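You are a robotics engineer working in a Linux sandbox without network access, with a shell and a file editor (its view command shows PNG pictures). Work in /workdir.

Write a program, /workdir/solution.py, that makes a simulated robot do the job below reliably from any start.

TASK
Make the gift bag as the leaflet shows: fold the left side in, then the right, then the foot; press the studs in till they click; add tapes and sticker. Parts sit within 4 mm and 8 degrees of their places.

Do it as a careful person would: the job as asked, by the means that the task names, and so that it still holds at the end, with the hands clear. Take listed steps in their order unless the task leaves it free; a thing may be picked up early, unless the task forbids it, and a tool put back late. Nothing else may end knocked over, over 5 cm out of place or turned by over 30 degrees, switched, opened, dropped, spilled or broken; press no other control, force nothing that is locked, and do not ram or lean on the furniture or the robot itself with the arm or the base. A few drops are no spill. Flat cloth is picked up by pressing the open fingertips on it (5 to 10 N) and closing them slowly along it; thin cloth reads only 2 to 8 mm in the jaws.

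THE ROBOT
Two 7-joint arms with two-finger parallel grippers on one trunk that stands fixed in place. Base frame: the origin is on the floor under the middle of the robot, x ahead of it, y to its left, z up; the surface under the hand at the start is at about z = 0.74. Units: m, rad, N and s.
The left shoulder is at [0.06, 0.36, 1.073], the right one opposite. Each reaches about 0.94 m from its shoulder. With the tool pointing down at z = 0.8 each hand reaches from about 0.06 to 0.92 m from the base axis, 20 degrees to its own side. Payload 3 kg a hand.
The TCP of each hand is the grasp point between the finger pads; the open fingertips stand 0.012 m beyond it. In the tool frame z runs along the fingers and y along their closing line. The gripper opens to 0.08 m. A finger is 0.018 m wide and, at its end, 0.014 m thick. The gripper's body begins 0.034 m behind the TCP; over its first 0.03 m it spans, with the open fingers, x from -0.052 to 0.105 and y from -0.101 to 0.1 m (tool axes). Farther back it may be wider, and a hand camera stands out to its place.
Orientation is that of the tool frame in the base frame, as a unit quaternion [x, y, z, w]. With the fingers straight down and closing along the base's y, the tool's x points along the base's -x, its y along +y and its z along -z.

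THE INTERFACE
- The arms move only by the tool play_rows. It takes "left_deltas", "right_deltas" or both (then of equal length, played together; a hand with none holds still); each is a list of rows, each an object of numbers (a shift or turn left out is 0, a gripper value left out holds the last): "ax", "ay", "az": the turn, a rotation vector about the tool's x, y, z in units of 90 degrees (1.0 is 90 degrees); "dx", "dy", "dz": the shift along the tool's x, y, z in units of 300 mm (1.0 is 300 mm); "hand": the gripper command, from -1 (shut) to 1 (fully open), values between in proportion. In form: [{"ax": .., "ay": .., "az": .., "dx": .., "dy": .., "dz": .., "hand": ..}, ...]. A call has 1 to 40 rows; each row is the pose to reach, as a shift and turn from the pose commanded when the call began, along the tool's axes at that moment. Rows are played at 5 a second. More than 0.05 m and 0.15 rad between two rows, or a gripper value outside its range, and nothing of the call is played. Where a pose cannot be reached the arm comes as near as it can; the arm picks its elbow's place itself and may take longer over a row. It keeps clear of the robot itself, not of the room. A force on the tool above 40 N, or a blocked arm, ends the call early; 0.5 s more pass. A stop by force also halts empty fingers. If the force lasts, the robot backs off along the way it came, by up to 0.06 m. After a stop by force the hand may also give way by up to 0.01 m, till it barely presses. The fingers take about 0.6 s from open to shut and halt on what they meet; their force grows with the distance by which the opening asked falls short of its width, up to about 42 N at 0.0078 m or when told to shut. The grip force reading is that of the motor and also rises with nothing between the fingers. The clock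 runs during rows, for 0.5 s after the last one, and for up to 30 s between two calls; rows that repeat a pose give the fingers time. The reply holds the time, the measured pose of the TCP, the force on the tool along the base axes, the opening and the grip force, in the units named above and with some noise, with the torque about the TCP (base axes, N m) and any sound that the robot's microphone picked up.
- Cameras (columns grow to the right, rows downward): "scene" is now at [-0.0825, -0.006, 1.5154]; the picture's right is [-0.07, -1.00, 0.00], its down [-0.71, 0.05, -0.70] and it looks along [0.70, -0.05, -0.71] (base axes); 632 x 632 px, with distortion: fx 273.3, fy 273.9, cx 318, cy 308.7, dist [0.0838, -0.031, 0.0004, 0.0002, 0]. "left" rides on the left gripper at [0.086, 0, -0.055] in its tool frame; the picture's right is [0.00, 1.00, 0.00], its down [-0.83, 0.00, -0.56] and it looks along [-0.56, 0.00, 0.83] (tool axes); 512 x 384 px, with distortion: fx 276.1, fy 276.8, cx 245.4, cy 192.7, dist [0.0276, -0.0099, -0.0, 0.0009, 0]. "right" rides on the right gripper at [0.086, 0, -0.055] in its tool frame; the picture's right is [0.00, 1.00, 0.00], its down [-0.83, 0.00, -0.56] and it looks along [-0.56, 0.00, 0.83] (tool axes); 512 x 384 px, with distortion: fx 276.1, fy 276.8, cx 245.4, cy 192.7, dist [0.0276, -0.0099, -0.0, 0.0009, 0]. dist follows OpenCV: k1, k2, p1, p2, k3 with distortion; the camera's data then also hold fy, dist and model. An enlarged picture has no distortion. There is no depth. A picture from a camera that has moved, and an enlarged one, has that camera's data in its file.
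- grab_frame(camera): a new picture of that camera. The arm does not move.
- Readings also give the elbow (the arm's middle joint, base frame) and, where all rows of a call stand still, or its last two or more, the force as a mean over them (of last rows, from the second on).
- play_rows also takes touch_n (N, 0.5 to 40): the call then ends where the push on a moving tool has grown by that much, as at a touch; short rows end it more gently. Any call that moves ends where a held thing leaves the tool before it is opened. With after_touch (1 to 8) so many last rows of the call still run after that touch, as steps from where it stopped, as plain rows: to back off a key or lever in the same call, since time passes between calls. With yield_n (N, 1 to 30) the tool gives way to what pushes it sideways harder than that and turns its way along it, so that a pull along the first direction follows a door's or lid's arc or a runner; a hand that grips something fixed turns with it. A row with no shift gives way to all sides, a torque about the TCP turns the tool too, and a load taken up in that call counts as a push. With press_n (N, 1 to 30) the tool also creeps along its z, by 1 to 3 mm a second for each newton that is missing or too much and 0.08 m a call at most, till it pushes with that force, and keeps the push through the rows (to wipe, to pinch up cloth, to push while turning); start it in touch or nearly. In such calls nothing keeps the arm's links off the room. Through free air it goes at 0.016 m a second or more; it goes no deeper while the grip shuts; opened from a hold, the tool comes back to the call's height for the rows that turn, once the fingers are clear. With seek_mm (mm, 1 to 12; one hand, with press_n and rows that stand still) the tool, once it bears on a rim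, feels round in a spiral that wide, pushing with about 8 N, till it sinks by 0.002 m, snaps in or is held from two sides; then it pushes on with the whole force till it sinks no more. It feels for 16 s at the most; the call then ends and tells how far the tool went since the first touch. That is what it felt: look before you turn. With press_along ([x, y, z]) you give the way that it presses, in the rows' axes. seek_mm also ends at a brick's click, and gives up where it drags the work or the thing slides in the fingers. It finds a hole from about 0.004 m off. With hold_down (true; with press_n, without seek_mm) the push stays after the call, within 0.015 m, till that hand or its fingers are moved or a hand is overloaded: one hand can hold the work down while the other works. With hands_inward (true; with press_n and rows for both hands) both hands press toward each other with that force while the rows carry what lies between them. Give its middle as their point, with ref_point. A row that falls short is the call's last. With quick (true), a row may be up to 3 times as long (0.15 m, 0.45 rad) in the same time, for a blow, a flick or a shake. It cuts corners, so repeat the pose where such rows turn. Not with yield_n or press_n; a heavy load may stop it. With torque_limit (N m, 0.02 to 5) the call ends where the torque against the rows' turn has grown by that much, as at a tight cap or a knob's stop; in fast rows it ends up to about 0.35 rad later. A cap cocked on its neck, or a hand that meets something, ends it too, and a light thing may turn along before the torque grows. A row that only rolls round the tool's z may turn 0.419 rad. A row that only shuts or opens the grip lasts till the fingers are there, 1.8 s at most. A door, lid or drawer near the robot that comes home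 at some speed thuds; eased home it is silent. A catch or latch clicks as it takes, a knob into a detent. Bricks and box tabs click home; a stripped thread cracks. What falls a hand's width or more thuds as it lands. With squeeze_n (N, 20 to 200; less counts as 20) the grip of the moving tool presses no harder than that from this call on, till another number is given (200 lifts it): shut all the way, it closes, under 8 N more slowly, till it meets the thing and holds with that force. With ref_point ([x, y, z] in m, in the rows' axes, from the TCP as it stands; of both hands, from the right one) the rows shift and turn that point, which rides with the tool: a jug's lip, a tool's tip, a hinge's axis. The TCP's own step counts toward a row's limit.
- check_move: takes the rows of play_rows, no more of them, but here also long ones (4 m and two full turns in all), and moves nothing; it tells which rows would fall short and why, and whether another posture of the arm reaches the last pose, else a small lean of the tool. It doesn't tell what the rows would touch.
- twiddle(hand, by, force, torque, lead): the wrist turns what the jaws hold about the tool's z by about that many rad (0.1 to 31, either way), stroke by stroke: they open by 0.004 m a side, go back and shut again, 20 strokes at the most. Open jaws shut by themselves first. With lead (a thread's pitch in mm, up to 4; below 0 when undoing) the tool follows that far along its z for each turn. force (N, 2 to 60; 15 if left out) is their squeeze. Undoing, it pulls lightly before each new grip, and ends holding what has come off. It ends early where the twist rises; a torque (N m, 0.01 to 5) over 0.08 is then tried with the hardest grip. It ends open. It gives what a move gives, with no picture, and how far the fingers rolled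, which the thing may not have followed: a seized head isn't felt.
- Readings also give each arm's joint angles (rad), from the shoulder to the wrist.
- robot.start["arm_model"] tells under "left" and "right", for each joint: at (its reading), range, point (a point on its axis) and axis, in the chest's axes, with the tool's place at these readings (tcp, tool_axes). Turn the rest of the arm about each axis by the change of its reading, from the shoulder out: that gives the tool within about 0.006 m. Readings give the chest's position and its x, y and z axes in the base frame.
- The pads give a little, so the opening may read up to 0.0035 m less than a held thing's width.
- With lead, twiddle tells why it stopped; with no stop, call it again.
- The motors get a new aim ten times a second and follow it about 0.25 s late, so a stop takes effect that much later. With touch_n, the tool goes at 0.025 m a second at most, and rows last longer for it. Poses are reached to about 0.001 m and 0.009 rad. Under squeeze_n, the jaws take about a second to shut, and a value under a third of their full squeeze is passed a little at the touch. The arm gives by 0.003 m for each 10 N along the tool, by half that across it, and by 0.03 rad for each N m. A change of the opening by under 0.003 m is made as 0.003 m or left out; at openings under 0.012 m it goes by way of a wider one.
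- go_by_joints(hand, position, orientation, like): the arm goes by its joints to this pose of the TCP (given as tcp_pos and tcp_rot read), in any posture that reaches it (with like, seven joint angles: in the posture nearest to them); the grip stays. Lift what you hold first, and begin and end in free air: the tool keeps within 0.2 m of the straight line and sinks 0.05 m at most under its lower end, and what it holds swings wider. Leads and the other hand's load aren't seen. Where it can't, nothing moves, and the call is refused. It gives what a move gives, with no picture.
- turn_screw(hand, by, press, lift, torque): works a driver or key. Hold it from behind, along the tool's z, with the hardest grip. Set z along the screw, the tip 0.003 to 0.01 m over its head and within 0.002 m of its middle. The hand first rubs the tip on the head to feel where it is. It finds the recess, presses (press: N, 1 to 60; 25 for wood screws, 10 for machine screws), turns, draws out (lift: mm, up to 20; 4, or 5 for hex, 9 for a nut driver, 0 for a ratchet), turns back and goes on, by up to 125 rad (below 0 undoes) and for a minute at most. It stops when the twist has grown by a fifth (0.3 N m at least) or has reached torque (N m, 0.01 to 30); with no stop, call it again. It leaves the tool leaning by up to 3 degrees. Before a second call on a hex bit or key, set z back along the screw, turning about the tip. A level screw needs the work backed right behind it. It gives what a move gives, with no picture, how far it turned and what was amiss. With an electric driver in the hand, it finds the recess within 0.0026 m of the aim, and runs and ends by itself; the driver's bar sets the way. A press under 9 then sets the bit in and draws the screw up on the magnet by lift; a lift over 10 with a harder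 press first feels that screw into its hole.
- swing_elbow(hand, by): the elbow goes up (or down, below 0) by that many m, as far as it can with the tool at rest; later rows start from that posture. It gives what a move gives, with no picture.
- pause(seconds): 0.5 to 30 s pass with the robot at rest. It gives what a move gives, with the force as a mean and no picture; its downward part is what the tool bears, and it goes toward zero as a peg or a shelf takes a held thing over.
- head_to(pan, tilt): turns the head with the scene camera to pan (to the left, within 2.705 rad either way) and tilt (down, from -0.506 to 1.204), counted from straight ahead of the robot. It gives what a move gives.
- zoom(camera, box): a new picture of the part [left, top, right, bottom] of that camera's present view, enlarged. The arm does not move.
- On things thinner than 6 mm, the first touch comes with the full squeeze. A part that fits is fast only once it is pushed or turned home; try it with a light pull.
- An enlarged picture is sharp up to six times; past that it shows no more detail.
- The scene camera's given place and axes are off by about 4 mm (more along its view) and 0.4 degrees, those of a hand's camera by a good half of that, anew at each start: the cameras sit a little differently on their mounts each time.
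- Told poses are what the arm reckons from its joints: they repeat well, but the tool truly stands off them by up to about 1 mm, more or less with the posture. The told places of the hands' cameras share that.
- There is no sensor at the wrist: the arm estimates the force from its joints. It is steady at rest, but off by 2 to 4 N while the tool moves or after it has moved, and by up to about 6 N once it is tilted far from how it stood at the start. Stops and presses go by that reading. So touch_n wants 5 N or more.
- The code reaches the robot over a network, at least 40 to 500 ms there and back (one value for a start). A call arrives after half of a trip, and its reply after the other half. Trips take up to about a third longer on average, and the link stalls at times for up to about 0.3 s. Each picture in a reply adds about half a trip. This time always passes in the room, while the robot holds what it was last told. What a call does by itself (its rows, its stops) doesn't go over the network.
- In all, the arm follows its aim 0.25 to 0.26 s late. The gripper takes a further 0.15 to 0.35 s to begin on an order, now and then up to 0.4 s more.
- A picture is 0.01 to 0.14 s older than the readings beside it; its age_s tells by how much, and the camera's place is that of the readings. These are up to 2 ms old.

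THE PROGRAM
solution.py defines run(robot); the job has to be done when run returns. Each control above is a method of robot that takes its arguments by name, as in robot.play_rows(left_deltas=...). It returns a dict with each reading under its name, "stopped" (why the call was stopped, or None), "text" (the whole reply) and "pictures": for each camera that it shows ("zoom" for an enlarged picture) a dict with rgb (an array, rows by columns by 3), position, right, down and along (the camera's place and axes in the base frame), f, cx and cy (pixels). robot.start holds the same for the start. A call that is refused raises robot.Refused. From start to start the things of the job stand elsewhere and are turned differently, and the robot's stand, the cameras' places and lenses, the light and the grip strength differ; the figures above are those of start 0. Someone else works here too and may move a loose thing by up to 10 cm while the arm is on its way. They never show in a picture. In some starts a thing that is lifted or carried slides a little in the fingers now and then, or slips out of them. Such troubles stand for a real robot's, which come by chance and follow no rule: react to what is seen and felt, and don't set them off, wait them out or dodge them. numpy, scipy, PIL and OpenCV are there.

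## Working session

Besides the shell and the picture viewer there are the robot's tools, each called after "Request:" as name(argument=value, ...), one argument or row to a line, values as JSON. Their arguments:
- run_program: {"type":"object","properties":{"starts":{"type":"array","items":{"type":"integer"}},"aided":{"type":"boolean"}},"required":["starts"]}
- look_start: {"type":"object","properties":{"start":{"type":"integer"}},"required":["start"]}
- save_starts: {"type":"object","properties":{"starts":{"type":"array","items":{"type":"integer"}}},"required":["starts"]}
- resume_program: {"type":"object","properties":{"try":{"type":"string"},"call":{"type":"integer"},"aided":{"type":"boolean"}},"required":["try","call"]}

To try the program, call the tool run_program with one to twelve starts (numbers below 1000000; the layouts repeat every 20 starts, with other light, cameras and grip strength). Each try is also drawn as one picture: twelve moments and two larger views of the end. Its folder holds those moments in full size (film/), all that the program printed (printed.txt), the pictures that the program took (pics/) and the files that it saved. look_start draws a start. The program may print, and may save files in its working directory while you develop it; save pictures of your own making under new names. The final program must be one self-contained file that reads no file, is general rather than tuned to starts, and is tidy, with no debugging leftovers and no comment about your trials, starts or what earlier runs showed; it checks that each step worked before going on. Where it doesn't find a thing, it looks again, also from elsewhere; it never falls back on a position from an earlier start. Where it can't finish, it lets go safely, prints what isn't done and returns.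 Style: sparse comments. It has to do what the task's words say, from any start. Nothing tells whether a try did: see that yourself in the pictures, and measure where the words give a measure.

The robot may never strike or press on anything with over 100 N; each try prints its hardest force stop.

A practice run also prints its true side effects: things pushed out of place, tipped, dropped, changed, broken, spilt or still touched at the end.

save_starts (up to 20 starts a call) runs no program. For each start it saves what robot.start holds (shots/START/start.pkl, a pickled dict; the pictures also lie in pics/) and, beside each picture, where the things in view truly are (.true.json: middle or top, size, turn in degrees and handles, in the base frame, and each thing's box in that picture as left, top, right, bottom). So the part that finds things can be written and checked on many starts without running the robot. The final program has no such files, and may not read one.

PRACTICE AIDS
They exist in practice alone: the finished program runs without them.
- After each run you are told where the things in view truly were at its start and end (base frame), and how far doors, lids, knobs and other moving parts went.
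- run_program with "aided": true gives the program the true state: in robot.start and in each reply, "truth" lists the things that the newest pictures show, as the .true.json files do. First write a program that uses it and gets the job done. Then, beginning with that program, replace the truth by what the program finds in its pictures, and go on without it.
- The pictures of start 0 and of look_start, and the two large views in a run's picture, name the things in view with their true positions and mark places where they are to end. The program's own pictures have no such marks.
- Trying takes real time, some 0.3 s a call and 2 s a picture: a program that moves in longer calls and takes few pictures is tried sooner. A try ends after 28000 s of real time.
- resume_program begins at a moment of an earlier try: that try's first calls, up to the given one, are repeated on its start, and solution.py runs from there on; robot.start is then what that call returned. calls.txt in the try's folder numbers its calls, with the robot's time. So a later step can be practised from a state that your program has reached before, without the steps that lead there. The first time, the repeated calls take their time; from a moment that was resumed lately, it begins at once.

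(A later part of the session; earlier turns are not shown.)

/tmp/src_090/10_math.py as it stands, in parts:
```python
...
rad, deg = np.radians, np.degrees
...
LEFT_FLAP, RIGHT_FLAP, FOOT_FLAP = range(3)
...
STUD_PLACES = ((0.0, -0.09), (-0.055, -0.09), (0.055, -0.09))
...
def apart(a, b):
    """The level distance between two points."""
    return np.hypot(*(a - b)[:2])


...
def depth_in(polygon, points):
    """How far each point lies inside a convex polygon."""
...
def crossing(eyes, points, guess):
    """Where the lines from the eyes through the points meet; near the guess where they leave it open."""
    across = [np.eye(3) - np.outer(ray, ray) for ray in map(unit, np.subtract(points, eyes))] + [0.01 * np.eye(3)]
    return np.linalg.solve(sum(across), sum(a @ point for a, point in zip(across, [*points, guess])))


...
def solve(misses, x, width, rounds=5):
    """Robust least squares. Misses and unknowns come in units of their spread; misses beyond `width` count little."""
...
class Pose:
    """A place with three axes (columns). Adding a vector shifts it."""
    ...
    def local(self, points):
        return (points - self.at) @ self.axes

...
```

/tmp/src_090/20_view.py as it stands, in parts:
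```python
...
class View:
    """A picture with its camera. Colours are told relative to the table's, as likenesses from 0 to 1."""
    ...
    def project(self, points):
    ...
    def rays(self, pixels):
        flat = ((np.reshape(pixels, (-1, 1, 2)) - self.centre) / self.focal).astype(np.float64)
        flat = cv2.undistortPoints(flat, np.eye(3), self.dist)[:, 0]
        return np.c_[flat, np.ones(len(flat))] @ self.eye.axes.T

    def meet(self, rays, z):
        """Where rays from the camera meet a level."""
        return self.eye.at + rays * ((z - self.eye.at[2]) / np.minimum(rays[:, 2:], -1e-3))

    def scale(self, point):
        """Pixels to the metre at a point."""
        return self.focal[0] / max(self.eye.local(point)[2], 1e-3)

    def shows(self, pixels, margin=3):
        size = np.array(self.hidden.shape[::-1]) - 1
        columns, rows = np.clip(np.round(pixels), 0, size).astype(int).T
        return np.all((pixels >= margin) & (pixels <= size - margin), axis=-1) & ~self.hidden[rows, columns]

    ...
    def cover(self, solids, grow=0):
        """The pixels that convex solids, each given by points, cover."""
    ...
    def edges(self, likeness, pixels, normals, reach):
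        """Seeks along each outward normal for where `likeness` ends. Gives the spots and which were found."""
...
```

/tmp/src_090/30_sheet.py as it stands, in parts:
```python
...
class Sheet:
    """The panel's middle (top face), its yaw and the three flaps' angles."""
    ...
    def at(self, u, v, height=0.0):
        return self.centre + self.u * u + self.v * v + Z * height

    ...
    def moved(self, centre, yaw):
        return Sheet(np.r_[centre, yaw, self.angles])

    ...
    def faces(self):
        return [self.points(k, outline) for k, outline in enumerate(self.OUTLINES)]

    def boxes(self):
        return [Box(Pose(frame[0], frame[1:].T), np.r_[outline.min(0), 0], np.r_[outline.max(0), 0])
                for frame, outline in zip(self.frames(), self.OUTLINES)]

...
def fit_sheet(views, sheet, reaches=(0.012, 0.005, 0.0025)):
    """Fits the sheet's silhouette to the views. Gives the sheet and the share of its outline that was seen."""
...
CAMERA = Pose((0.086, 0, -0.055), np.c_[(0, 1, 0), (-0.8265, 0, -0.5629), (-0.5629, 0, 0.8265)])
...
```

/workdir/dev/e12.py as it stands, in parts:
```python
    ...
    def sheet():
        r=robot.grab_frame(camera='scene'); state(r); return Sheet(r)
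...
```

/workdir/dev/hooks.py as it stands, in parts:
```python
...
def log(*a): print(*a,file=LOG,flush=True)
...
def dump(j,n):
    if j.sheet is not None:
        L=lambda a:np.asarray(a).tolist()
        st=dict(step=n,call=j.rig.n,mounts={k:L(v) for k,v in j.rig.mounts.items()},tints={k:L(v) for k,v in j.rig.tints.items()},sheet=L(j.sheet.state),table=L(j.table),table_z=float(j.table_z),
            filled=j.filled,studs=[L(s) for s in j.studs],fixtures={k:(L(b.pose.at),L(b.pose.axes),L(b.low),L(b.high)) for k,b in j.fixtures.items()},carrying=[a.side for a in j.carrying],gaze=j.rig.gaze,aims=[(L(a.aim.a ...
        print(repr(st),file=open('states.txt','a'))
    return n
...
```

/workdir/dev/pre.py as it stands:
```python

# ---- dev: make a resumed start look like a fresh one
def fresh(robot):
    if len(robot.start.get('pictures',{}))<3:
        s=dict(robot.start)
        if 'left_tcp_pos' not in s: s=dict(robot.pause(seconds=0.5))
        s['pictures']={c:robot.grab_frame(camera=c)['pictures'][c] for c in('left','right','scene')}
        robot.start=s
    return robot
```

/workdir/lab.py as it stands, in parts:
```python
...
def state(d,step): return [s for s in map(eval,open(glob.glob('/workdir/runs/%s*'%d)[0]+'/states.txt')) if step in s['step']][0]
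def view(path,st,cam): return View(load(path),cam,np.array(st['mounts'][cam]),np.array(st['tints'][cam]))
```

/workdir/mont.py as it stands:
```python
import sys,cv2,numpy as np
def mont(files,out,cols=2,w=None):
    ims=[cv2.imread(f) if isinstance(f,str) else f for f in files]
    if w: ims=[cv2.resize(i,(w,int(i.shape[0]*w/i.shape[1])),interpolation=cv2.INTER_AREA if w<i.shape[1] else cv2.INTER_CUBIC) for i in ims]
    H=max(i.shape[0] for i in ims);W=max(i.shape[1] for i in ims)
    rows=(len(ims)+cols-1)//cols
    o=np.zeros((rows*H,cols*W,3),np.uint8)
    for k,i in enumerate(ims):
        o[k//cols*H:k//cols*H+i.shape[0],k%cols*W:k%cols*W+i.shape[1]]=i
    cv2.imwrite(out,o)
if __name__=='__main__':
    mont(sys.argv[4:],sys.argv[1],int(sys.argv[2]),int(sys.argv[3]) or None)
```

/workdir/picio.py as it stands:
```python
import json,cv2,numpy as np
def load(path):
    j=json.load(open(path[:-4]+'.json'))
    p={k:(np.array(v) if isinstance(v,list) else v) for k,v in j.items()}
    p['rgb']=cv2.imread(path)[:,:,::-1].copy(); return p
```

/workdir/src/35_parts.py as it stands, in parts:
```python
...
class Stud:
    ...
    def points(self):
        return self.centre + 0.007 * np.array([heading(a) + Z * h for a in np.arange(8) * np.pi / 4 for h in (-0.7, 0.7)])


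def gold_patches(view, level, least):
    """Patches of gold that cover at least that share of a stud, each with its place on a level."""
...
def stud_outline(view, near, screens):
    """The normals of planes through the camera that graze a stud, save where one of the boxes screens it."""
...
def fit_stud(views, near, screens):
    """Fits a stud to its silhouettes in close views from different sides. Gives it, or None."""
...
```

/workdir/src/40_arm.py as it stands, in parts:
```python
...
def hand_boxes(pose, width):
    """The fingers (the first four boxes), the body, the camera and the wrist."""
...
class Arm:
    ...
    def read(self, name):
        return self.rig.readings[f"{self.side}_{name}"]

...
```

View /tmp/a.png

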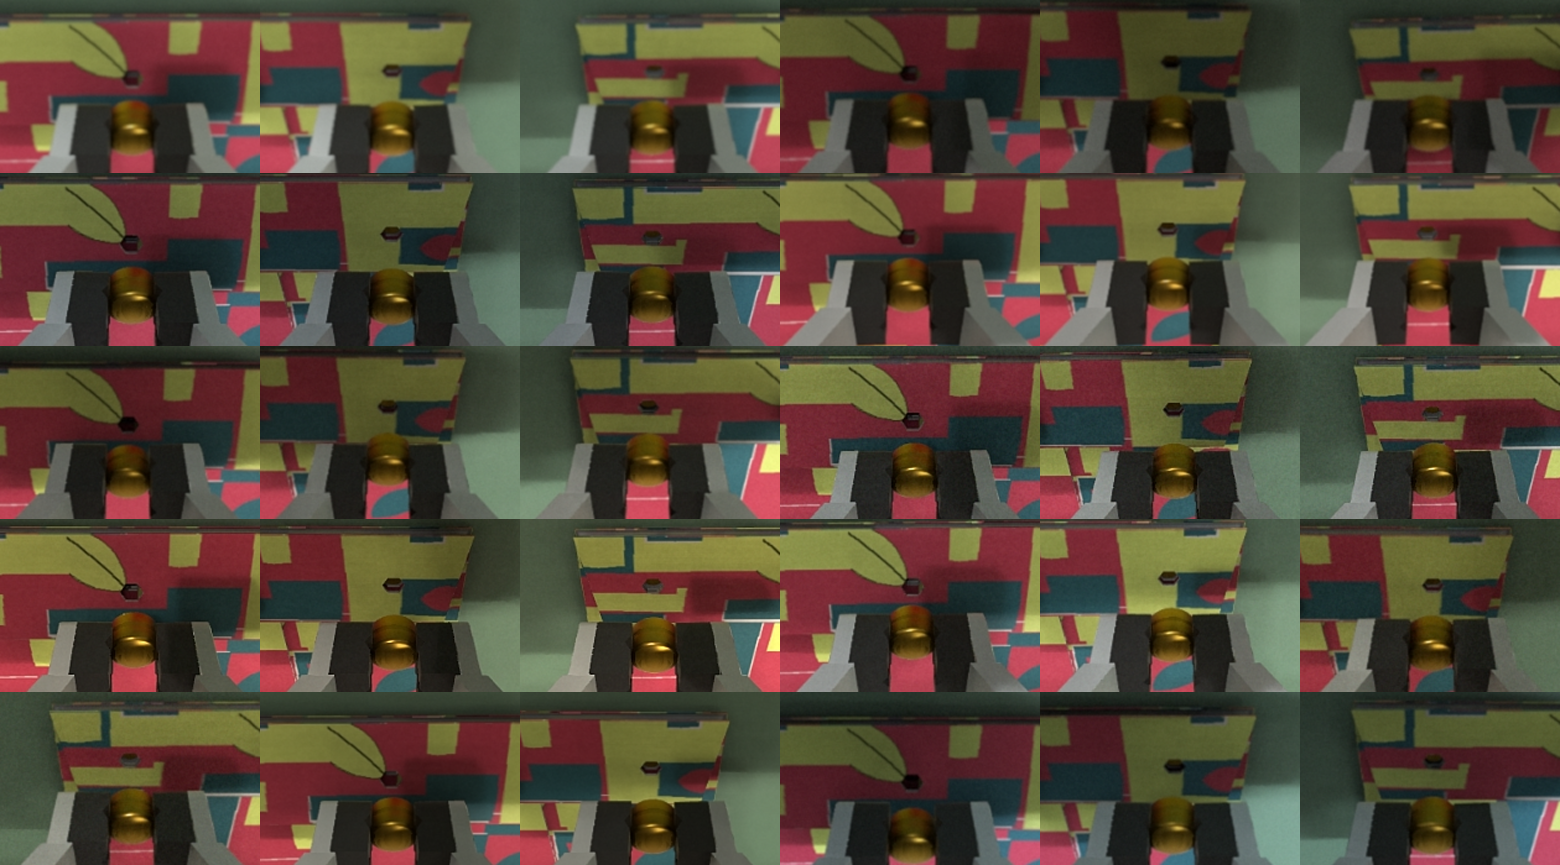

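```bash
cd /workdir; cat build.sh py.sh resume.py ed.py; head -c 1500 runs/113_start128/states.txt; echo; grep -n "refit" runs/111_start121/log.txt | cut -c1-200
```

```text
#!/bin/sh
# build.sh [extra dev files]: no argument = final program
cd /workdir; cat src/*.py "$@" > solution.py; python3 -c "import ast;ast.parse(open('solution.py').read())"; wc -l solution.py
#!/bin/bash
cd /workdir; PYTHONPATH=$PYTHONPATH:/workdir python3 "$@"
# resume.py TRY 'step name' [extra files]: builds a dev solution that goes on from that step; prints the call to resume at
import sys,glob,os
d=glob.glob('/workdir/runs/%s*'%sys.argv[1])[0]
st=[s for s in map(eval,open(d+'/states.txt')) if sys.argv[2] in s['step']][0]
open('/tmp/res.py','w').write(open('/workdir/dev/pre.py').read()+'''
ST=%r
def restore(robot):
    j=BagMaker(fresh(robot)); A=np.array
    j.rig.mounts={k:A(v) for k,v in ST['mounts'].items()}; j.rig.tints={k:A(v) for k,v in ST['tints'].items()}; j.rig.gaze=ST['gaze']; j.rig.n=ST['call']+3
    j.sheet=Sheet(ST['sheet']); j.table=A(ST['table']); j.table_z=ST['table_z']; j.filled=ST['filled']; j.studs=[A(s) for s in ST['studs']]
    j.fixtures={k:Box(Pose(a,b),A(c),A(d)) for k,(a,b,c,d) in ST['fixtures'].items()}; j.carrying={getattr(j,k) for k in ST['carrying']}
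    for a,p in zip(j.rig.arms,ST['aims']): a.aim=Pose(*p)
    j.laid=list(LABELS[:sum('smoothing' in s[0] for s in list(j.steps())[:[s[0] for s in j.steps()].index(ST['step'].replace('taking','laying'))+1])])
    S=list(j.steps()); S=S[[s[0] for s in S].index(ST['step'].replace('taking','laying')):]; j.steps=lambda:S
    return j
def run(robot): print(restore(robot).make())
'''%st)
os.system('/workdir/build.sh dev/hooks.py /tmp/res.py '+' '.join(sys.argv[3:])); print(os.path.basename(d),st['call'])
def sub(f,a,b,n=1):
    f='/workdir/src/'+f if '/' not in f else f
    s=open(f).read(); assert a in s,(f,a); assert n==0 or s.count(a)==1,('many',a); open(f,'w').write(s.replace(a,b))
def cut(f,a,b,new):
    f='/workdir/src/'+f if '/' not in f else f
    s=open(f).read(); i=s.index(a); j=len(s) if b is None else s.index(b,i); open(f,'w').write(s[:i]+new+s[j:])
{'step': 'folding the left side', 'call': 19, 'mounts': {'left': [0.0010381842007950767, -4.600840740384069e-05, 0.0005749284691265737, -0.0019078656781363465, 0.00031393574885997885, -0.0010779372268488261], 'right': [-0.0010657923971362586, 0.003042313644902659, -0.0007605048784222017, -0.001924825370192924, -0.0021882756758683885, 0.0025441454147851566], 'scene': [0.00026497477644363266, -0.0009881822825192857, -0.0025162704693347014, -0.0028399745488626228, -0.0025068081709629514, -0.004607462860224]}, 'tints': {'scene': [0.19699525833129883, -0.0024857521057128906], 'left': [0.19584298133850098, 0.005619049072265625], 'right': [0.16231441497802734, 0.006507158279418945]}, 'sheet': [0.715652468623266, 0.026772398589955025, 0.7415565387365461, 1.4854948649189754, 0.3424378388448773, 0.3353765486668471, 0.5352453287299824], 'table': [[0.556464358206843, -0.6999659496587556, 0.74], [0.54812208452201, -0.6877495094384533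, 0.74], [0.5357268016918797, 0.2661539959417531, 0.74], [0.5381523975491673, 0.4670105122020563, 0.74], [0.5436096604558435, 0.4836115027872155, 0.74], [0.5630787671606451, 0.49823985329713066, 0.74], [1.069523157647012, 0.4935291409782716, 0.74], [1.0945161349004604, 0.476157111754128, 0.74], [1.0911739658314383, -0.6559074324032359, 0.74], [1.081237229252212, -0.7046697944445884, 0.74]], 'table_z': 0.7405565387365461, 'filled': [], 'studs': [[0.840063621718646, 0.2388459669978344, 0.749], [0.7703502917444539, 0.32273356266473174, 0.749], [0.8344572741904512
18:  41    81  refit S(0.477 -0.086 -92) err [-0.7 -0.4 -0.2] -0.1 ang [19. 20. 33.] true ['19.7', '19.7', '32.0']
22:  54   102  refit S(0.479 -0.114 -92) err [-0.1  1.4 -0.2] -0.3 ang [20. 19. 30.] true ['19.1', '19.6', '32.0']
42: 101   191  refit S(0.480 -0.114 -92) err [-0.2  0.5 -0.3] -0.5 ang [174.  20.  32.] true ['173.8', '19.6', '32.0']
46: 115   215  refit S(0.481 0.004 -92) err [ 0.3  1.1 -0.3] -0.5 ang [173.  17.  32.] true ['173.9', '19.6', '32.0']
54: 145   265  refit S(0.482 0.003 -92) err [-0.6 -0.6 -0.2] -0.3 ang [175. 174.  30.] true ['175.1', '173.8', '32.0']
58: 172   312  refit S(0.483 0.004 -92) err [ 0.1  0.5 -0.2] -0.3 ang [178. 178. 164.] true ['179.3', '179.4', '166.5']
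64: 184   333  refit S(0.486 0.003 -92) err [ 3.   0.3 -0.1] -0.1 ang [178. 178. 165.] true ['179.3', '179.4', '166.5']
72: 203   363  refit S(0.488 0.001 -92) err [ 2.9 -2.5 -0.1] -0.2 ang [178. 178. 165.] true ['179.6', '179.7', '179.6']
80: 221   395  refit S(0.485 0.003 -91) err [ 0.4  1.6 -0.1] 1.5 ang [178. 178. 165.] true ['179.6', '179.7', '179.6']
88: 240   434  refit S(0.485 -0.001 -93) err [ 0.8 -1.  -0.1] 0.1 ang [180. 180. 164.] true ['179.6', '179.7', '179.6']
101: 282   517  refit S(0.486 0.003 -93) err [-0.2 -0.7 -0.1] 0.4 ang [180. 179. 165.] true ['179.6', '179.7', '179.6']
113: 321   598  refit S(0.485 0.008 -91) err [-0.2 -1.  -0. ] -0.2 ang [180. 180. 163.] true ['179.6', '179.7', '179.6']
```

```bash
cd /workdir; cat > /tmp/ds.py <<'E'
import glob,json,re,pickle,numpy as np
src=''.join(open(f).read() for f in sorted(glob.glob('/workdir/src/*.py'))); exec(src)
import picio
def mkview(f,st,cam='left',width=0.0127):
    v=View(picio.load(f),cam,np.array(st['mounts'][cam]),np.array(st['tints'][cam]))
    ax=v.told.axes@CAMERA.axes.T; pose=Pose(v.told.at-ax@CAMERA.at,ax)
    v.hidden=v.cover([b.points(0.04) for b in hand_boxes(pose,width)[:4]],4)
    rows, columns = np.indices(v.hidden.shape)[:, ::4, ::4]
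    ground = v.meet(v.rays(np.dstack([columns, rows]).astype(float)), st['table_z'])
    beyond = (depth_in(np.array(st['table']), ground) < 0).reshape(rows.shape).astype(np.uint8)
    v.hidden |= cv2.resize(beyond, v.hidden.shape[::-1], interpolation=cv2.INTER_NEAREST) > 0
    v.pose=pose
    return v
if __name__=='__main__':
    D=[]
    for d in sorted(glob.glob('/workdir/runs/111*')+glob.glob('/workdir/runs/113*')):
        L=open(d+'/log.txt').read().splitlines(); sts=list(map(eval,open(d+'/states.txt')))
        calls=[l.split() for l in open(d+'/calls.txt')]
        pics=sorted(glob.glob(d+'/pics/*_left.json'))
        low=[f for f in pics if (lambda j:0.82<j['position'][2]<0.845 and j['along'][0]>0.5 and abs(j['along'][2]+0.8265)<0.02)(json.load(open(f)))]
        if '113_' in d: low=low[1::2]
        refs=[(int(L[k].split()[0]),L[k]) for i,l in enumerate(L) if 'push_home' in l for k in range(i-1,max(i-4,0),-1) if ' refit ' in L[k]]
        if len(low)!=len(refs): print(d,len(low),len(refs)); continue
        for f,(n,l) in zip(low,refs):
            st=[s for s in sts if s['call']<=n][-1]
            x,y,yaw=map(float,re.search(r'S\((.*?)\)',l)[1].split()); err=np.array(re.search(r'err \[(.*?)\]',l)[1].split(),float)/1e3; ey=float(re.search(r'err \[.*?\] (\S+)',l)[1])
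            v=mkview(f[:-5]+'.png',st)
            prior=Sheet(st['sheet']).moved(np.array([x,y,st['sheet'][2]]),rad(yaw))
            s,share=fit_sheet([v],prior)
            if apart(s.centre,prior.centre)>0.0012: print('odd',f,(s.centre-prior.centre)*1e3); s=prior
            true=s.moved(s.centre-err,s.yaw-rad(ey))
            D.append(dict(f=f[:-5]+'.png',st=st,prior=prior.state,old=s.state,true=true.state,k=len(st['filled'])))
    pickle.dump(D,open('/tmp/D.pkl','wb')); print(len(D))
E
./py.sh /tmp/ds.py
```

```text
odd /workdir/runs/111_start110/pics/184_left.json [ 1.40706127 -2.08948381  0.0029678 ]
/workdir/runs/111_start118 2 3
/workdir/runs/113_start119 3 5
/workdir/runs/113_start123 2 3
/workdir/runs/113_start83 2 3
50
```

```bash
cd /workdir; cat > /tmp/t1.py <<'E'
exec(open('/tmp/ds.py').read().split("if __name__")[0])
np.set_printoptions(precision=1,suppress=True,linewidth=200)
D=pickle.load(open('/tmp/D.pkl','rb'))
def fit_foot(view, sheet):
    corners = Sheet.TAPERED
    sides = [(corners[k], corners[(k + 1) % 4]) for k in (0, 2, 3)]
    spots, ahead = (np.vstack([a + (b - a) * (np.linspace(0.1, 0.9, 20)[:, None] + s) for a, b in sides]) for s in (0, 0.01))
    x=np.zeros(3)
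    def trial(x): return sheet.moved(sheet.centre + 0.01*np.r_[x[:2],0], sheet.yaw+0.03*x[2])
    for reach in (0.008,0.003):
        t=trial(x)
        pixels, normals = view.normals(t.points(FOOT_FLAP, spots), t.points(FOOT_FLAP, ahead), t.faces()[FOOT_FLAP].mean(0))
        found, good = view.edges(view.vivid, pixels, normals, reach * view.scale(t.at(0,-0.1)))
        good &= view.shows(found,5)
        m=lambda x: np.sum((view.project(trial(x).points(FOOT_FLAP, spots)) - found) * normals, axis=1)[good] / view.scale(t.at(0,-0.1))/0.001
        x=solve(m,x,reach/0.003)
    return trial(x), np.sum(np.abs(m(x))<1)
R=[]
for d in D:
    v=mkview(d['f'],d['st']); true=Sheet(d['true']); place=STUD_PLACES[d['k']]
    prior=Sheet(d['prior']).moved(true.centre+np.r_[np.random.uniform(-.004,.004,2),Sheet(d['prior']).centre[2]-true.centre[2]],true.yaw+np.random.uniform(-.02,.02))
    if d['k']: prior=Sheet(np.r_[prior.state[:4],np.pi,np.pi,np.pi])
    e=lambda s:true.local(s.at(*place))[:2]*1e3-np.array(place)*1e3
    s2,_=fit_sheet([v],prior); s3,n=fit_foot(v,prior)
    R.append(np.r_[e(Sheet(d['old'])),e(s2),e(s3)])
    print(d['f'].split('/')[3],d['k'],R[-1],n,'z %.1f'%((prior.centre[2]-.741)*1e3))
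R=np.array(R); print(R.mean(0),R.std(0),np.abs(R).max(0))
E
./py.sh /tmp/t1.py
```

```text
111_start100 0 [-1.8 -0.1 -1.8 -0.1 -1.8  0.8] 48 z 0.5
111_start100 1 [ 0.6  0.6  0.1  0.7 -0.9  0.5] 24 z 0.5
111_start100 2 [-1.1  0.6 -1.1  0.6  0.9  1.2] 21 z 0.5
111_start110 0 [ 0.5 -1.1 -0.7  0.5 -0.7 -0.4] 52 z -0.1
111_start110 1 [-0.1  2.5 -0.1  2.5 -1.3 -0.4] 20 z -0.1
111_start110 2 [-0.7 -0.1 -0.9 -0.1  0.9  0.4] 22 z -0.1
111_start111 0 [-0.7 -1.7 -0.7 -1.7 -0.7 -0.9] 55 z -0.4
111_start111 1 [ 0.4 -0.7  0.  -0.4 -1.8 -1. ] 22 z -0.3
111_start111 2 [-0.2 -1.5 -0.1 -1.4  2.6 -1.4] 20 z -0.3
111_start112 0 [-0.2 -1.2 -0.2 -1.2 -0.3 -0.4] 46 z -0.1
111_start112 1 [-0.2 -0.2 -0.  -0.2 -1.7 -0.7] 19 z -0.1
111_start112 2 [-0.2 -0.8 -0.1 -0.8  1.1 -0.6] 22 z -0.1
111_start113 0 [-0.4  2.4 -0.4  2.4 -0.5  0.1] 49 z -0.5
111_start113 1 [ 0.3  2.7  0.2  2.8 -2.2 -0.5] 21 z -0.5
111_start113 2 [ 0.3 -1.3  0.5 -1.5  3.3 -0.3] 19 z -0.5
111_start115 0 [ 1.1 -1.   1.1 -1.   1.1 -0.3] 58 z 0.9
111_start115 1 [-0.2  0.2 -0.2  0.2 -2.   0.3] 22 z 0.9
111_start115 2 [-0.9 -1.  -0.7 -0.7  2.3 -0.6] 22 z 0.9
111_start116 0 [ 0.5 -0.7  0.5 -0.7  0.5  0.1] 51 z 0.2
111_start116 1 [ 0.7 -0.2  0.5 -0.  -1.5  0.1] 21 z 0.2
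111_start116 2 [0.5 0.4 0.5 0.4 3.  0.5] 23 z 0.3
111_start117 0 [1.2 0.1 1.2 0.1 1.2 0.8] 51 z 0.3
111_start117 1 [-0.2  0.7 -0.5  0.8 -2.5  0.3] 23 z 0.3
111_start119 0 [ 0.1 -0.5  0.1 -0.5 -0.   0.6] 51 z -0.5
111_start119 1 [ 0.9  0.1  0.5  0.2 -1.   0.2] 21 z -0.5
111_start121 0 [-0.6  3.  -0.6  3.  -0.7  0.5] 50 z -0.2
111_start121 1 [ 2.1  3.2  2.2  3.2 -1.9  0. ] 22 z -0.1
111_start121 2 [0.7 1.8 0.8 1.9 3.7 0.9] 21 z -0.1
113_start102 0 [-0.4  2.4 -0.4  2.4 -0.5  0. ] 52 z 0.0
113_start102 1 [ 1.7  3.2  2.3  3.1 -1.4 -0.1] 19 z 0.0
113_start117 0 [ 1.  -0.1  1.  -0.1  1.   0.7] 53 z 0.3
113_start117 1 [ 1.1  0.1  0.8  0.1 -0.7 -0.2] 19 z 0.4
113_start117 2 [0.7 0.5 0.8 0.5 2.4 0.9] 22 z 0.4
113_start117 2 [-0.7 -0.3 -0.6 -0.2  1.2  0.2] 23 z 0.4
113_start121 0 [-0.2  3.2 -0.2  3.2 -0.3  0.7] 51 z -0.2
113_start121 1 [ 1.3  4.   0.8  4.1 -1.1  0.6] 24 z -0.1
113_start121 1 [ 1.2  3.9  1.3  3.8 -2.4  0.4] 21 z -0.1
113_start121 1 [ 1.8  3.   2.   3.  -1.4 -0.3] 21 z -0.1
113_start125 0 [0.8 1.5 0.8 1.5 0.8 0.4] 55 z 0.2
113_start125 1 [ 0.5  3.2  0.4  3.2 -0.2 -0.3] 25 z 0.2
113_start125 2 [0.5 0.  0.6 0.2 3.2 0.6] 22 z 0.2
113_start126 0 [ 0.3 -0.5  0.3 -0.5  0.3  0.3] 53 z 0.4
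113_start126 1 [ 1.3  0.8  1.1  0.9 -0.7  0.7] 19 z 0.5
113_start126 2 [1.2 0.1 1.3 0.1 4.4 0.5] 19 z 0.5
113_start127 0 [0.9 1.5 0.9 1.5 1.1 0.6] 54 z 0.3
113_start127 1 [-0.1  1.1  0.2  0.6 -1.5  0.5] 21 z 0.3
113_start127 2 [-0.4 -0.9 -0.3 -0.8  1.2 -0.3] 20 z 0.3
113_start128 0 [0.5 3.4 0.5 3.4 0.3 0.8] 53 z 0.6
113_start128 0 [ 0.3  2.4  0.3  2.4  0.2 -0. ] 52 z 0.6
113_start128 0 [1.2 2.9 1.2 2.9 1.1 0.5] 53 z 0.6
[0.3 0.8 0.3 0.9 0.1 0.1] [0.8 1.6 0.8 1.6 1.7 0.6] [2.1 4.  2.3 4.1 4.4 1.4]
```

```bash
cd /workdir; cat > /tmp/t2.py <<'E'
exec(open('/tmp/ds.py').read().split("if __name__")[0])
from mont import mont
ims=[]
for d,lo,hi in(('113_start121',250,275),('113_start102',242,262),('113_start128',335,350)):
    st=list(map(eval,open('runs/%s/states.txt'%d)))[-1]
    fs=[f for f in sorted(glob.glob('runs/%s/pics/*_zoom.png'%d)) if lo<int(f.split('/')[-1][:3])<hi]
    fs=[f for f in fs if picio.load(f)['position'][2]<1.0][:2]+[f for f in fs if picio.load(f)['position'][2]>1.3][1:2]
    for f in fs:
        cam='left' if picio.load(f)['position'][2]<1.0 else 'scene'
        v=View(picio.load(f),cam,np.array(st['mounts'][cam]),np.array(st['tints'][cam]))
        g=np.clip((v.warm+0.3*v.green)*255,0,255).astype(np.uint8)
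        a,b=v.rgb[...,::-1].astype(np.uint8),cv2.applyColorMap(g,cv2.COLORMAP_TURBO)
        if cam=='scene':
            c=v.project(Sheet(st['sheet']).at(0,-0.04)).astype(int); a,b=[i[max(c[1]-110,0):c[1]+110,max(c[0]-146,0):c[0]+146] for i in (a,b)]
        ims+=[cv2.resize(i,(256,192)) for i in (a,b)]
    print(d,fs)
mont(ims,'/tmp/a.png',6)
E
./py.sh /tmp/t2.py
```

```text
113_start121 ['runs/113_start121/pics/260_zoom.png', 'runs/113_start121/pics/262_zoom.png', 'runs/113_start121/pics/265_zoom.png']
113_start102 ['runs/113_start102/pics/253_zoom.png', 'runs/113_start102/pics/255_zoom.png']
113_start128 ['runs/113_start128/pics/343_zoom.png', 'runs/113_start128/pics/345_zoom.png', 'runs/113_start128/pics/348_zoom.png']
```

View /tmp/a.png

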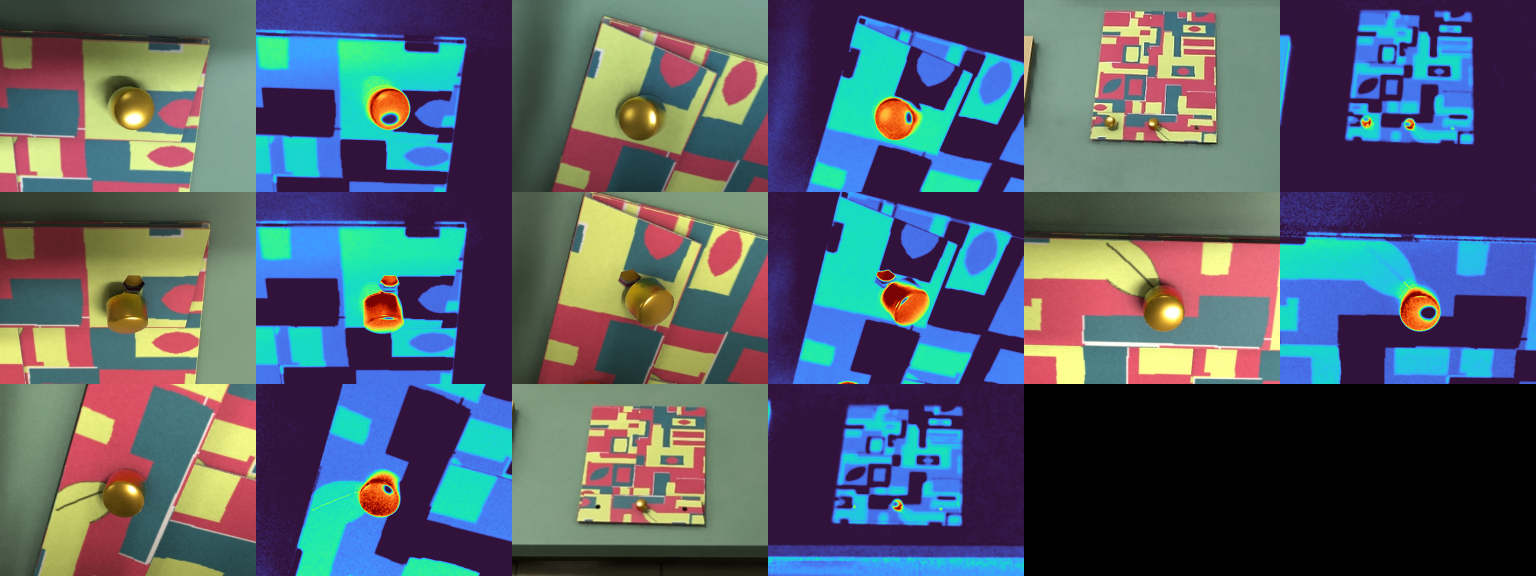

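```bash
cd /workdir; cat > /tmp/t3.py <<'E'
exec(open('/tmp/ds.py').read().split("if __name__")[0])
from mont import mont
np.set_printoptions(precision=1,suppress=True,linewidth=200)
ims=[]
for d,nums,k in(('113_start121',(260,262),1),('113_start102',(253,255),1),('113_start128',(343,345),0)):
    st=list(map(eval,open('runs/%s/states.txt'%d)))[-1]
    views=[View(picio.load('runs/%s/pics/%03d_zoom.png'%(d,n)),'left',np.array(st['mounts']['left']),np.array(st['tints']['left'])) for n in nums]
    sheet=Sheet(st['sheet']); near=sheet.at(*STUD_PLACES[k],0.01)
    places=[min([p for p,_ in gold_patches(v,near[2],0.4)],key=lambda p:apart(p,near)) for v in views]
    near=crossing([v.eye.at for v in views],places,near)
    for name,s in(('as is',sheet),('flat',Sheet(np.r_[sheet.state[:4],[np.pi]*3]))):
        scr=s.boxes()[:3]; r=fit_stud(views,near,scr)
        print(d,name,sheet.local(near)*1e3,[len(stud_outline(v,near,scr)) for v in views],None if r is None else (sheet.local(r.centre)*1e3,round(deg(r.tilt))))
E
./py.sh /tmp/t3.py; grep -n -A12 "push_home False" runs/113_start121/log.txt | cut -c1-170 | head -30
```

```text
113_start121 as is [-51.7 -89.6  13.2] [46, 48] (array([-51.9, -90.1,  14.7]), 26)
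113_start121 flat [-51.7 -89.6  13.2] [46, 48] (array([-51.9, -90.1,  14.7]), 26)
113_start102 as is [-53.2 -84.1  11.9] [48, 43] None
113_start102 flat [-53.2 -84.1  11.9] [48, 45] None
113_start128 as is [  5.4 -94.4  14.1] [48, 48] (array([  4.7, -94.4,  15. ]), 10)
113_start128 flat [  5.4 -94.4  14.1] [48, 48] (array([  4.7, -94.4,  15. ]), 10)
75: 219   384  push_home False
76- 225   393  examine at [394.4  59.1 755.6] tilt 33 az 160 err [-0.6 -0.2  1.9] true tilt 32
77- 225   393 >recover 
78- 228   397  survey S(0.484 -0.001 -93) err [ 1.1 -0.7 -0.1] 0.5 ang [180. 180. 164.] true ['', '', ''] studs [[396, 58]] fix 3
79- 232   407  examine at [395.2  59.3 754. ] tilt 33 az 93 err [-0.7 -0.8  0.3] true tilt 32
80- 232   407  grasp_plan yaw -87 pitch 0 at [-2.5 -0.   6. ] room -0.0061
81- 238   416  pick left w 0.0142
82- 239   423  carry [0.2 0.  0.2]
83- 243   429  set_aside [400.  300.  749.2] pitch 33
84- 246   433  survey S(0.484 -0.001 -92) err [ 2.2 -0.5 -0.1] -0.4 ang [180. 180. 164.] true ['', '', ''] studs [[398, 295]] fix 3
85- 246   433  free_shift [0. 0. 0.] cost 0.000 room 0.033
86- 250   442  examine at [400.7 297.5 747.9] tilt 33 az 12 err [-0.4  0.3  0.2] true tilt 32
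87- 250   442  grasp_plan yaw -168 pitch 0 at [-2.5 -0.   6. ] room 0.0320
--
96: 281   500  push_home False
97- 291   522  examine at [398.   56.9 754.4] tilt 33 az -81 err [-0.1 -0.1  0.7] true tilt 32
98- 291   522 >recover 
99- 294   527  survey S(0.483 0.005 -93) err [ 2.1 -0.3 -0.1] 0.3 ang [180. 180. 164.] true ['', '', ''] studs [[398, 57]] fix 3
100- 302   550  examine at [397.9  56.5 754.3] tilt 33 az -86 err [-0.2 -0.4  0.7] true tilt 32
101- 302   550  grasp_plan yaw -86 pitch 0 at [0. 0. 6.] room -0.0037
102- 308   560  pick left w 0.0122
103- 309   565  carry [ 0.4 -0.2 -0.3]
104- 313   571  set_aside [400.  300.  748.2] pitch -0
105- 316   574  survey S(0.483 0.005 -93) err [ 2.  -0.4 -0.1] 0.3 ang [180. 180. 164.] true ['', '', ''] studs [[398, 298]] fix 3
106- 316   574  free_shift [0. 0. 0.] cost 0.000 room 0.033
107- 320   583  examine at [399.  299.9 747.9] tilt 33 az 8 err [-0.1 -0.3  0.2] true tilt 33
108- 320   583  grasp_plan yaw -172 pitch 0 at [-2.5 -0.   6. ] room 0.0320
--
118: 351   641  push_home False
119- 361   662  examine at [400.4  63.8 753.9] tilt 33 az 44 err [-0.4  0.1  0.2] true tilt 32
```

```bash
cd /workdir; for d in runs/111_* runs/113_*; do if grep -q "left the tool" $d/log.txt; then echo "== $d"; grep -n -B2 -A3 "left the tool" $d/log.txt | cut -c1-200; fi; done | head -120
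```

```text
== runs/111_start100
9-  26    47  grasp_plan yaw 0 pitch 0 at [0. 0. 8.] room 0.0090
10-  32    57  pick left w 0.0123
11:   ! 33 [] stopped in row 3 (left hand): the held thing left the tool; the commanded pose is now the measured one
12-  33    59 >recover 
13-  37    64  survey S(0.707 0.084 -99) err [-1.1  0.4  0.4] -0.0 ang [20. 20. 32.] true ['', '', ''] studs [[645, 159], [814, 302]] fix 3
14-  39    64  survey S(0.707 0.084 -99) err [-1.   0.3  0.4] -0.0 ang [20. 20. 32.] true ['', '', ''] studs [[645, 159], [814, 302]] fix 3
== runs/111_start117
58- 155   304  grasp_plan yaw -67 pitch 0 at [0. 0. 8.] room 0.0087
59- 161   311  pick left w 0.0125
60:   ! 162 [] stopped in row 4 (left hand): the held thing left the tool; the commanded pose is now the measured one
61- 162   312 >recover 
62- 166   317  survey S(0.368 -0.057 -88) err [ 1.3 -0.5  0.3] 0.6 ang [180. 180. 164.] true ['', '', ''] studs [[362, 267], [511, 171]] fix 3
63- 166   317  free_shift [10.  0.  0.] cost 0.010 room 0.017
== runs/111_start119
14-  46    76  grasp_plan yaw -83 pitch 0 at [-4.  0.  8.] room 0.0071
15-  52    83  pick left w 0.0126
16:   ! 53 [] stopped in row 7 (left hand): the held thing left the tool; the commanded pose is now the measured one
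17-  53    86 >recover 
18-  57    91  survey S(0.521 -0.186 -81) err [-0.6 -0.2 -0.5] 0.5 ang [20. 20. 33.] true ['', '19.6', '32.0'] studs [[515, 256]] fix 3
19-  59    91  survey S(0.521 -0.186 -81) err [-0.5 -0.2 -0.5] 0.5 ang [20. 20. 33.] true ['', '19.6', '32.0'] studs [[515, 256]] fix 3
== runs/111_start121
8-  26    50  grasp_plan yaw 0 pitch 0 at [0. 0. 8.] room 0.0154
9-  32    61  pick left w 0.0121
10:   ! 33 [] stopped in row 18 (left hand): the held thing left the tool; the commanded pose is now the measured one
11-  33    66 >recover 
12-  37    71  survey S(0.477 -0.086 -92) err [-0.8 -0.3 -0.2] -0.1 ang [20. 20. 33.] true ['', '19.7', ''] studs [[351, 63], [384, 182], [460, 235]] fix 3
13-  39    71  survey S(0.477 -0.086 -92) err [-0.9 -0.3 -0.2] -0.1 ang [20. 20. 33.] true ['', '19.7', ''] studs [[350, 63], [384, 182], [460, 235]] fix 3
== runs/113_start119
9-  26    45  grasp_plan yaw -225 pitch -15 at [-4.  -0.  11.2] room 0.0020
10-  32    58  pick left w 0.0126
11:   ! 33 [] stopped in row 24 (left hand): the held thing left the tool; the commanded pose is now the measured one
12-  33    64 >recover 
13-  37    69  survey S(0.523 -0.188 -82) err [-0.8 -0.4 -0.5] 0.3 ang [20. 20. 32.] true ['', '19.6', '32.0'] studs [] fix 3
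14-  39    69  survey S(0.523 -0.188 -82) err [-0.7 -0.5 -0.5] 0.3 ang [20. 20. 32.] true ['', '19.6', '32.0'] studs [] fix 3
--
81- 224   371  grasp_plan yaw 0 pitch 0 at [0. 0. 6.] room 0.0173
82- 230   379  pick left w 0.0126
83:   ! 231 [] stopped in row 9 (left hand): the held thing left the tool; the commanded pose is now the measured one
84- 231   382 >recover 
85- 236   388  survey S(0.483 -0.062 -88) err [ 1.2 -1.  -0.4] 0.5 ang [180. 180. 164.] true ['', '', ''] studs [[494, 144], [654, 257]] fix 3
86- 236   388  free_shift [0. 0. 0.] cost 0.000 room 0.035
== runs/113_start121
8-  26    51  grasp_plan yaw 0 pitch 0 at [0. 0. 6.] room 0.0098
9-  32    61  pick left w 0.0122
10:   ! 33 [] stopped in row 18 (left hand): the held thing left the tool; the commanded pose is now the measured one
11-  33    67 >recover 
12-  37    71  survey S(0.477 -0.086 -92) err [-0.8 -0.4 -0.2] -0.0 ang [20. 20. 33.] true ['', '19.7', ''] studs [[383, 181], [351, 63]] fix 3
13-  39    71  survey S(0.477 -0.086 -92) err [-0.9 -0.3 -0.2] -0.0 ang [20. 20. 33.] true ['', '19.7', ''] studs [[383, 181], [351, 63]] fix 3
== runs/113_start127
74- 210   411  grasp_plan yaw 0 pitch 0 at [0. 0. 6.] room 0.0110
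75- 216   423  pick left w 0.0122
76:   ! 217 [] stopped in row 6 (left hand): the held thing left the tool; the commanded pose is now the measured one
77- 217   425 >recover 
78- 222   432  survey S(0.448 0.068 -89) err [ 1.3 -0.7  0.3] -0.3 ang [180. 180. 165.] true ['', '', ''] studs [[460, 399], [492, 381]] fix 3
79- 222   432  free_shift [0. 0. 0.] cost 0.000 room 0.027
== runs/113_start83
14-  24    49  grasp_plan yaw 0 pitch 0 at [0. 0. 6.] room 0.0263
15-  30    58  pick left w 0.0126
16:   ! 31 [] stopped in row 6 (left hand): the held thing left the tool; the commanded pose is now the measured one
17-  31    61 >recover 
18-  34    65  survey S(0.489 0.015 -110) err [-1.  -0.3  0.1] 0.3 ang [20. 20. 32.] true ['', '', ''] studs [[360, 356], [338, 164], [314, 260]] fix 3
19-  35    65  survey S(0.489 0.015 -110) err [-1.  -0.4  0. ] 0.3 ang [20. 20. 32.] true ['', '', ''] studs [[360, 356], [338, 164], [314, 260]] fix 3
```

```bash
cd /workdir; ls runs/111_start117; cat runs/111_start117/printed.txt | head -20; cat sm.sh lg.sh
```

```text
calls.txt
film
film.png
log.txt
pics
printed.txt
solution.py
states.txt
setting stud 1: the move stopped (stopped in row 4 (left hand): the held thing left the tool; the commanded pose is now the measured one)
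setting stud 3: no loose stud is to be seen
setting stud 3: no loose stud is to be seen
setting stud 3: no loose stud is to be seen
setting stud 3: no loose stud is to be seen
setting stud 3: no loose stud is to be seen
setting stud 3: no loose stud is to be seen
Not done: setting stud 3; laying the first tape; smoothing the first tape; laying the second tape; smoothing the second tape; laying the sticker; smoothing the sticker; leaving the bag well on the table
#!/bin/sh
# sm.sh TRY: short summary of each start of a try
for d in /workdir/runs/$1*; do echo "== $(basename $d)"; cat $d/printed.txt | tail -${2:-8}; grep -E "!.*(force|short|block|left|thud)|label_err|recover" $d/log.txt | sed -E 's/array//g; s/ +/ /g' | cut -c1-150; done
#!/bin/sh
# lg.sh TRY [pattern to drop]: compact log
grep -v -E "${2:-press |refit}" /workdir/runs/$1*/log.txt | sed -E "s/ true \['', '', ''\]//; s/ +/ /g; s/ fix 3//" | cut -c1-${3:-190}
```

```bash
cd /workdir; ls runs | grep -E "^(109|110)"; d=$(ls -d runs/110* | head -1); tail -45 $d/solution.py; cat runs/110*/printed.txt | cut -c1-250 | head -60
```

```text
109_start100
110_start11
110_start17
110_start24
110_start4
110_start44
        o+=' true '+str([(s.local(np.array(q['centre']))*1e3,round(q['yaw']-t[0]['yaw'],1)) for q in T(job,'white tape strip')+T(job,'purple sticker') if apart(np.array(q['centre']),s.at(0,label[4]))<0.03])
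    return o
hook(Workplace,'survey',lambda j,r:sheet_err(j)+' studs %s fix %d'%([(p[:2]*1e3).round().astype(int).tolist() for p in j.studs],len(j.fixtures)))
hook(Workplace,'calibrate',lambda j,r:sheet_err(j)+' mounts %s'%{k:(v*1e3).round(2).tolist() for k,v in j.rig.mounts.items()})
hook(Workplace,'refit',lambda j,r,*a:sheet_err(j))
hook(Workplace,'free_shift',lambda j,r,*a:'%s cost %.3f room %.3f'%(r[0]*1e3,r[1],r[2]))
hook(Workplace,'drag',before=lambda j,s:s*1e3)
hook(Arm,'press',lambda a,r,t,f:'%s want %.0f load %.1f depth %.1f sunk %.1f'%(a.side,f,a.load,(t.at-a.aim.at)[2]*1e3,(t.at-a.pose.at)[2]*1e3))
hook(Folder,'fold',before=lambda j,f:f)
hook(Tidier,'examine',stud_err)
hook(Tidier,'grasp_plan',lambda j,r,s,*a:'yaw %.0f pitch %.0f at %s room %.4f'%(deg(j.picker.yaw(r[0])),deg(np.arcsin(r[0].axes[2,0])),r[0].local(s.centre)*1e3,r[1]))
hook(Tidier,'pick',lambda j,r,s:'%s w %.4f'%(j.picker.side,j.picker.width))
hook(Tidier,'set_aside',lambda j,r,*a:'%s pitch %.0f'%(r*1e3,deg(np.arcsin(j.picker.aim.axes[2,0]))))
hook(StudSetter,'push_home',lambda j,r,t:r)
hook(BagMaker,'peel',lambda j,r,l:'w %.4f'%j.right.width)
hook(BagMaker,'label_error',lab_err)
def dump(j,n):
    if j.sheet is not None:
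        L=lambda a:np.asarray(a).tolist()
        st=dict(step=n,call=j.rig.n,mounts={k:L(v) for k,v in j.rig.mounts.items()},tints={k:L(v) for k,v in j.rig.tints.items()},sheet=L(j.sheet.state),table=L(j.table),table_z=float(j.table_z),
            filled=j.filled,studs=[L(s) for s in j.studs],fixtures={k:(L(b.pose.at),L(b.pose.axes),L(b.low),L(b.high)) for k,b in j.fixtures.items()},carrying=[a.side for a in j.carrying],gaze=j.rig.gaze,aims=[(L(a.aim.at),L(a.aim.axes)) for a in j.rig.arms])
        print(repr(st),file=open('states.txt','a'))
    return n
hook(BagMaker,'attempt',before=lambda j,n,*a:dump(j,n))
hook(BagMaker,'recover',before=lambda j:'')
hook(BagMaker,'landing_miss',lambda j,r,l:'%.1f %s'%(r*1e3,one(j,l,'') if 'one' in globals() else ''))
hook(BagMaker,'hanging',lambda j,r,l:'x %.1f p %.1f skew %.1f free %.0f'%(r[0].at[0]*1e3,r[0].at[2]*1e3-12,deg(np.arcsin(r[0].axes[0,2])),r[1]*1e3))
def run(robot):
    j=BagMaker(robot); j.calibrate(); j.survey(); rng=np.random.default_rng(int(robot.start['left_tcp_pos'][0]*1e4)+int(robot.start['pictures']['scene']['rgb'].sum())%1000)
    out=[]; H=[0.01,0.02,0.03,0.01,0.02,0.03,0.045,0.02,0.03,0.045,0.06,0.03,0.045,0.06,0.045,0.06,0.09,0.06,0.09,0.09]
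    for h in H:
        try:
            j.survey()
            if not j.studs: break
            st=j.examine(min(j.studs,key=lambda p:abs(p[1]-0.3)+abs(p[0]-0.5))); j.pick(st); a=j.picker; held=j.held
            cloud=j.everything(); axes=pointing()
            spot=max((np.array([x,y,0.74]) for x,y in product(np.arange(0.42,0.7,0.02),np.arange(0.2,0.45,0.02))),key=lambda s:min(np.hypot(*(cloud-s)[:,:2].T).min(),depth_in(j.table,s)-0.05))
            tilt=np.degrees(Stud(Z,axes@held.axis).tilt)
            p=placing(held.centre,axes,spot+Z*(h+Stud(Z,axes@held.axis).extent(-Z)))
            j.travel(a,p+Z*0.02,low=0.05); a.move(p); a.grip(STUD_WIDTH); j.held=None; robot.pause(seconds=1.5); a.move(a.aim+Z*0.12)
            j.rig.picture(a.side); t=[t for t in T(j,'gold press stud') if all(apart(np.array(t['centre']),q)>0.012 for q in j.studs)]
            out.append('h%.1f t%.0f>%s'%(h*100,tilt,'LOST' if not t else '%d@%.0f%s'%(t[0]['tilt'],1e3*apart(np.array(t[0]['centre']),spot),'SUNK' if t[0]['centre'][2]<0.74 else '')))
        except Trouble as e:
            out.append(str(e)[:25]); j.recover()
    print(' | '.join(out))
h1.0 t0>0@0 | h2.0 t0>0@0 | h3.0 t0>0@1 | h1.0 t0>0@0 | h2.0 t0>1@9SUNK | h3.0 t0>0@0 | h4.5 t0>92@9 | h2.0 t92>92@49 | h3.0 t92>92@2 | h4.5 t92>1@9SUNK | the stud has gone
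h1.0 t0>0@1 | h2.0 t0>0@1 | h3.0 t0>0@1 | h1.0 t0>1@8SUNK | h2.0 t0>1@58SUNK | h3.0 t0>1@103SUNK | h4.5 t0>1@164SUNK
h1.0 t0>0@0 | h2.0 t0>1@6SUNK | h3.0 t0>1@75SUNK | h1.0 t8>1@123SUNK | the move stopped (stopped | h3.0 t0>1@21SUNK | h4.5 t165>1@49SUNK
h1.0 t0>0@1 | h2.0 t0>0@0 | h3.0 t0>0@0 | h1.0 t0>0@0 | h2.0 t0>0@1 | h3.0 t0>0@1 | h4.5 t0>0@1 | h2.0 t0>0@1 | h3.0 t0>1@4SUNK | h4.5 t0>0@0 | h6.0 t0>180@19 | h3.0 t165>180@47 | h4.5 t165>180@46 | h6.0 t165>92@31 | h4.5 t92>92@60 | h6.0 t92>92@4 | 
h1.0 t0>0@0 | h2.0 t0>0@1 | h3.0 t0>0@1 | h1.0 t0>0@1 | h2.0 t0>1@9SUNK | h3.0 t0>1@76SUNK | h4.5 t8>1@36SUNK | h2.0 t165>1@21SUNK | h3.0 t165>3@16SUNK
```

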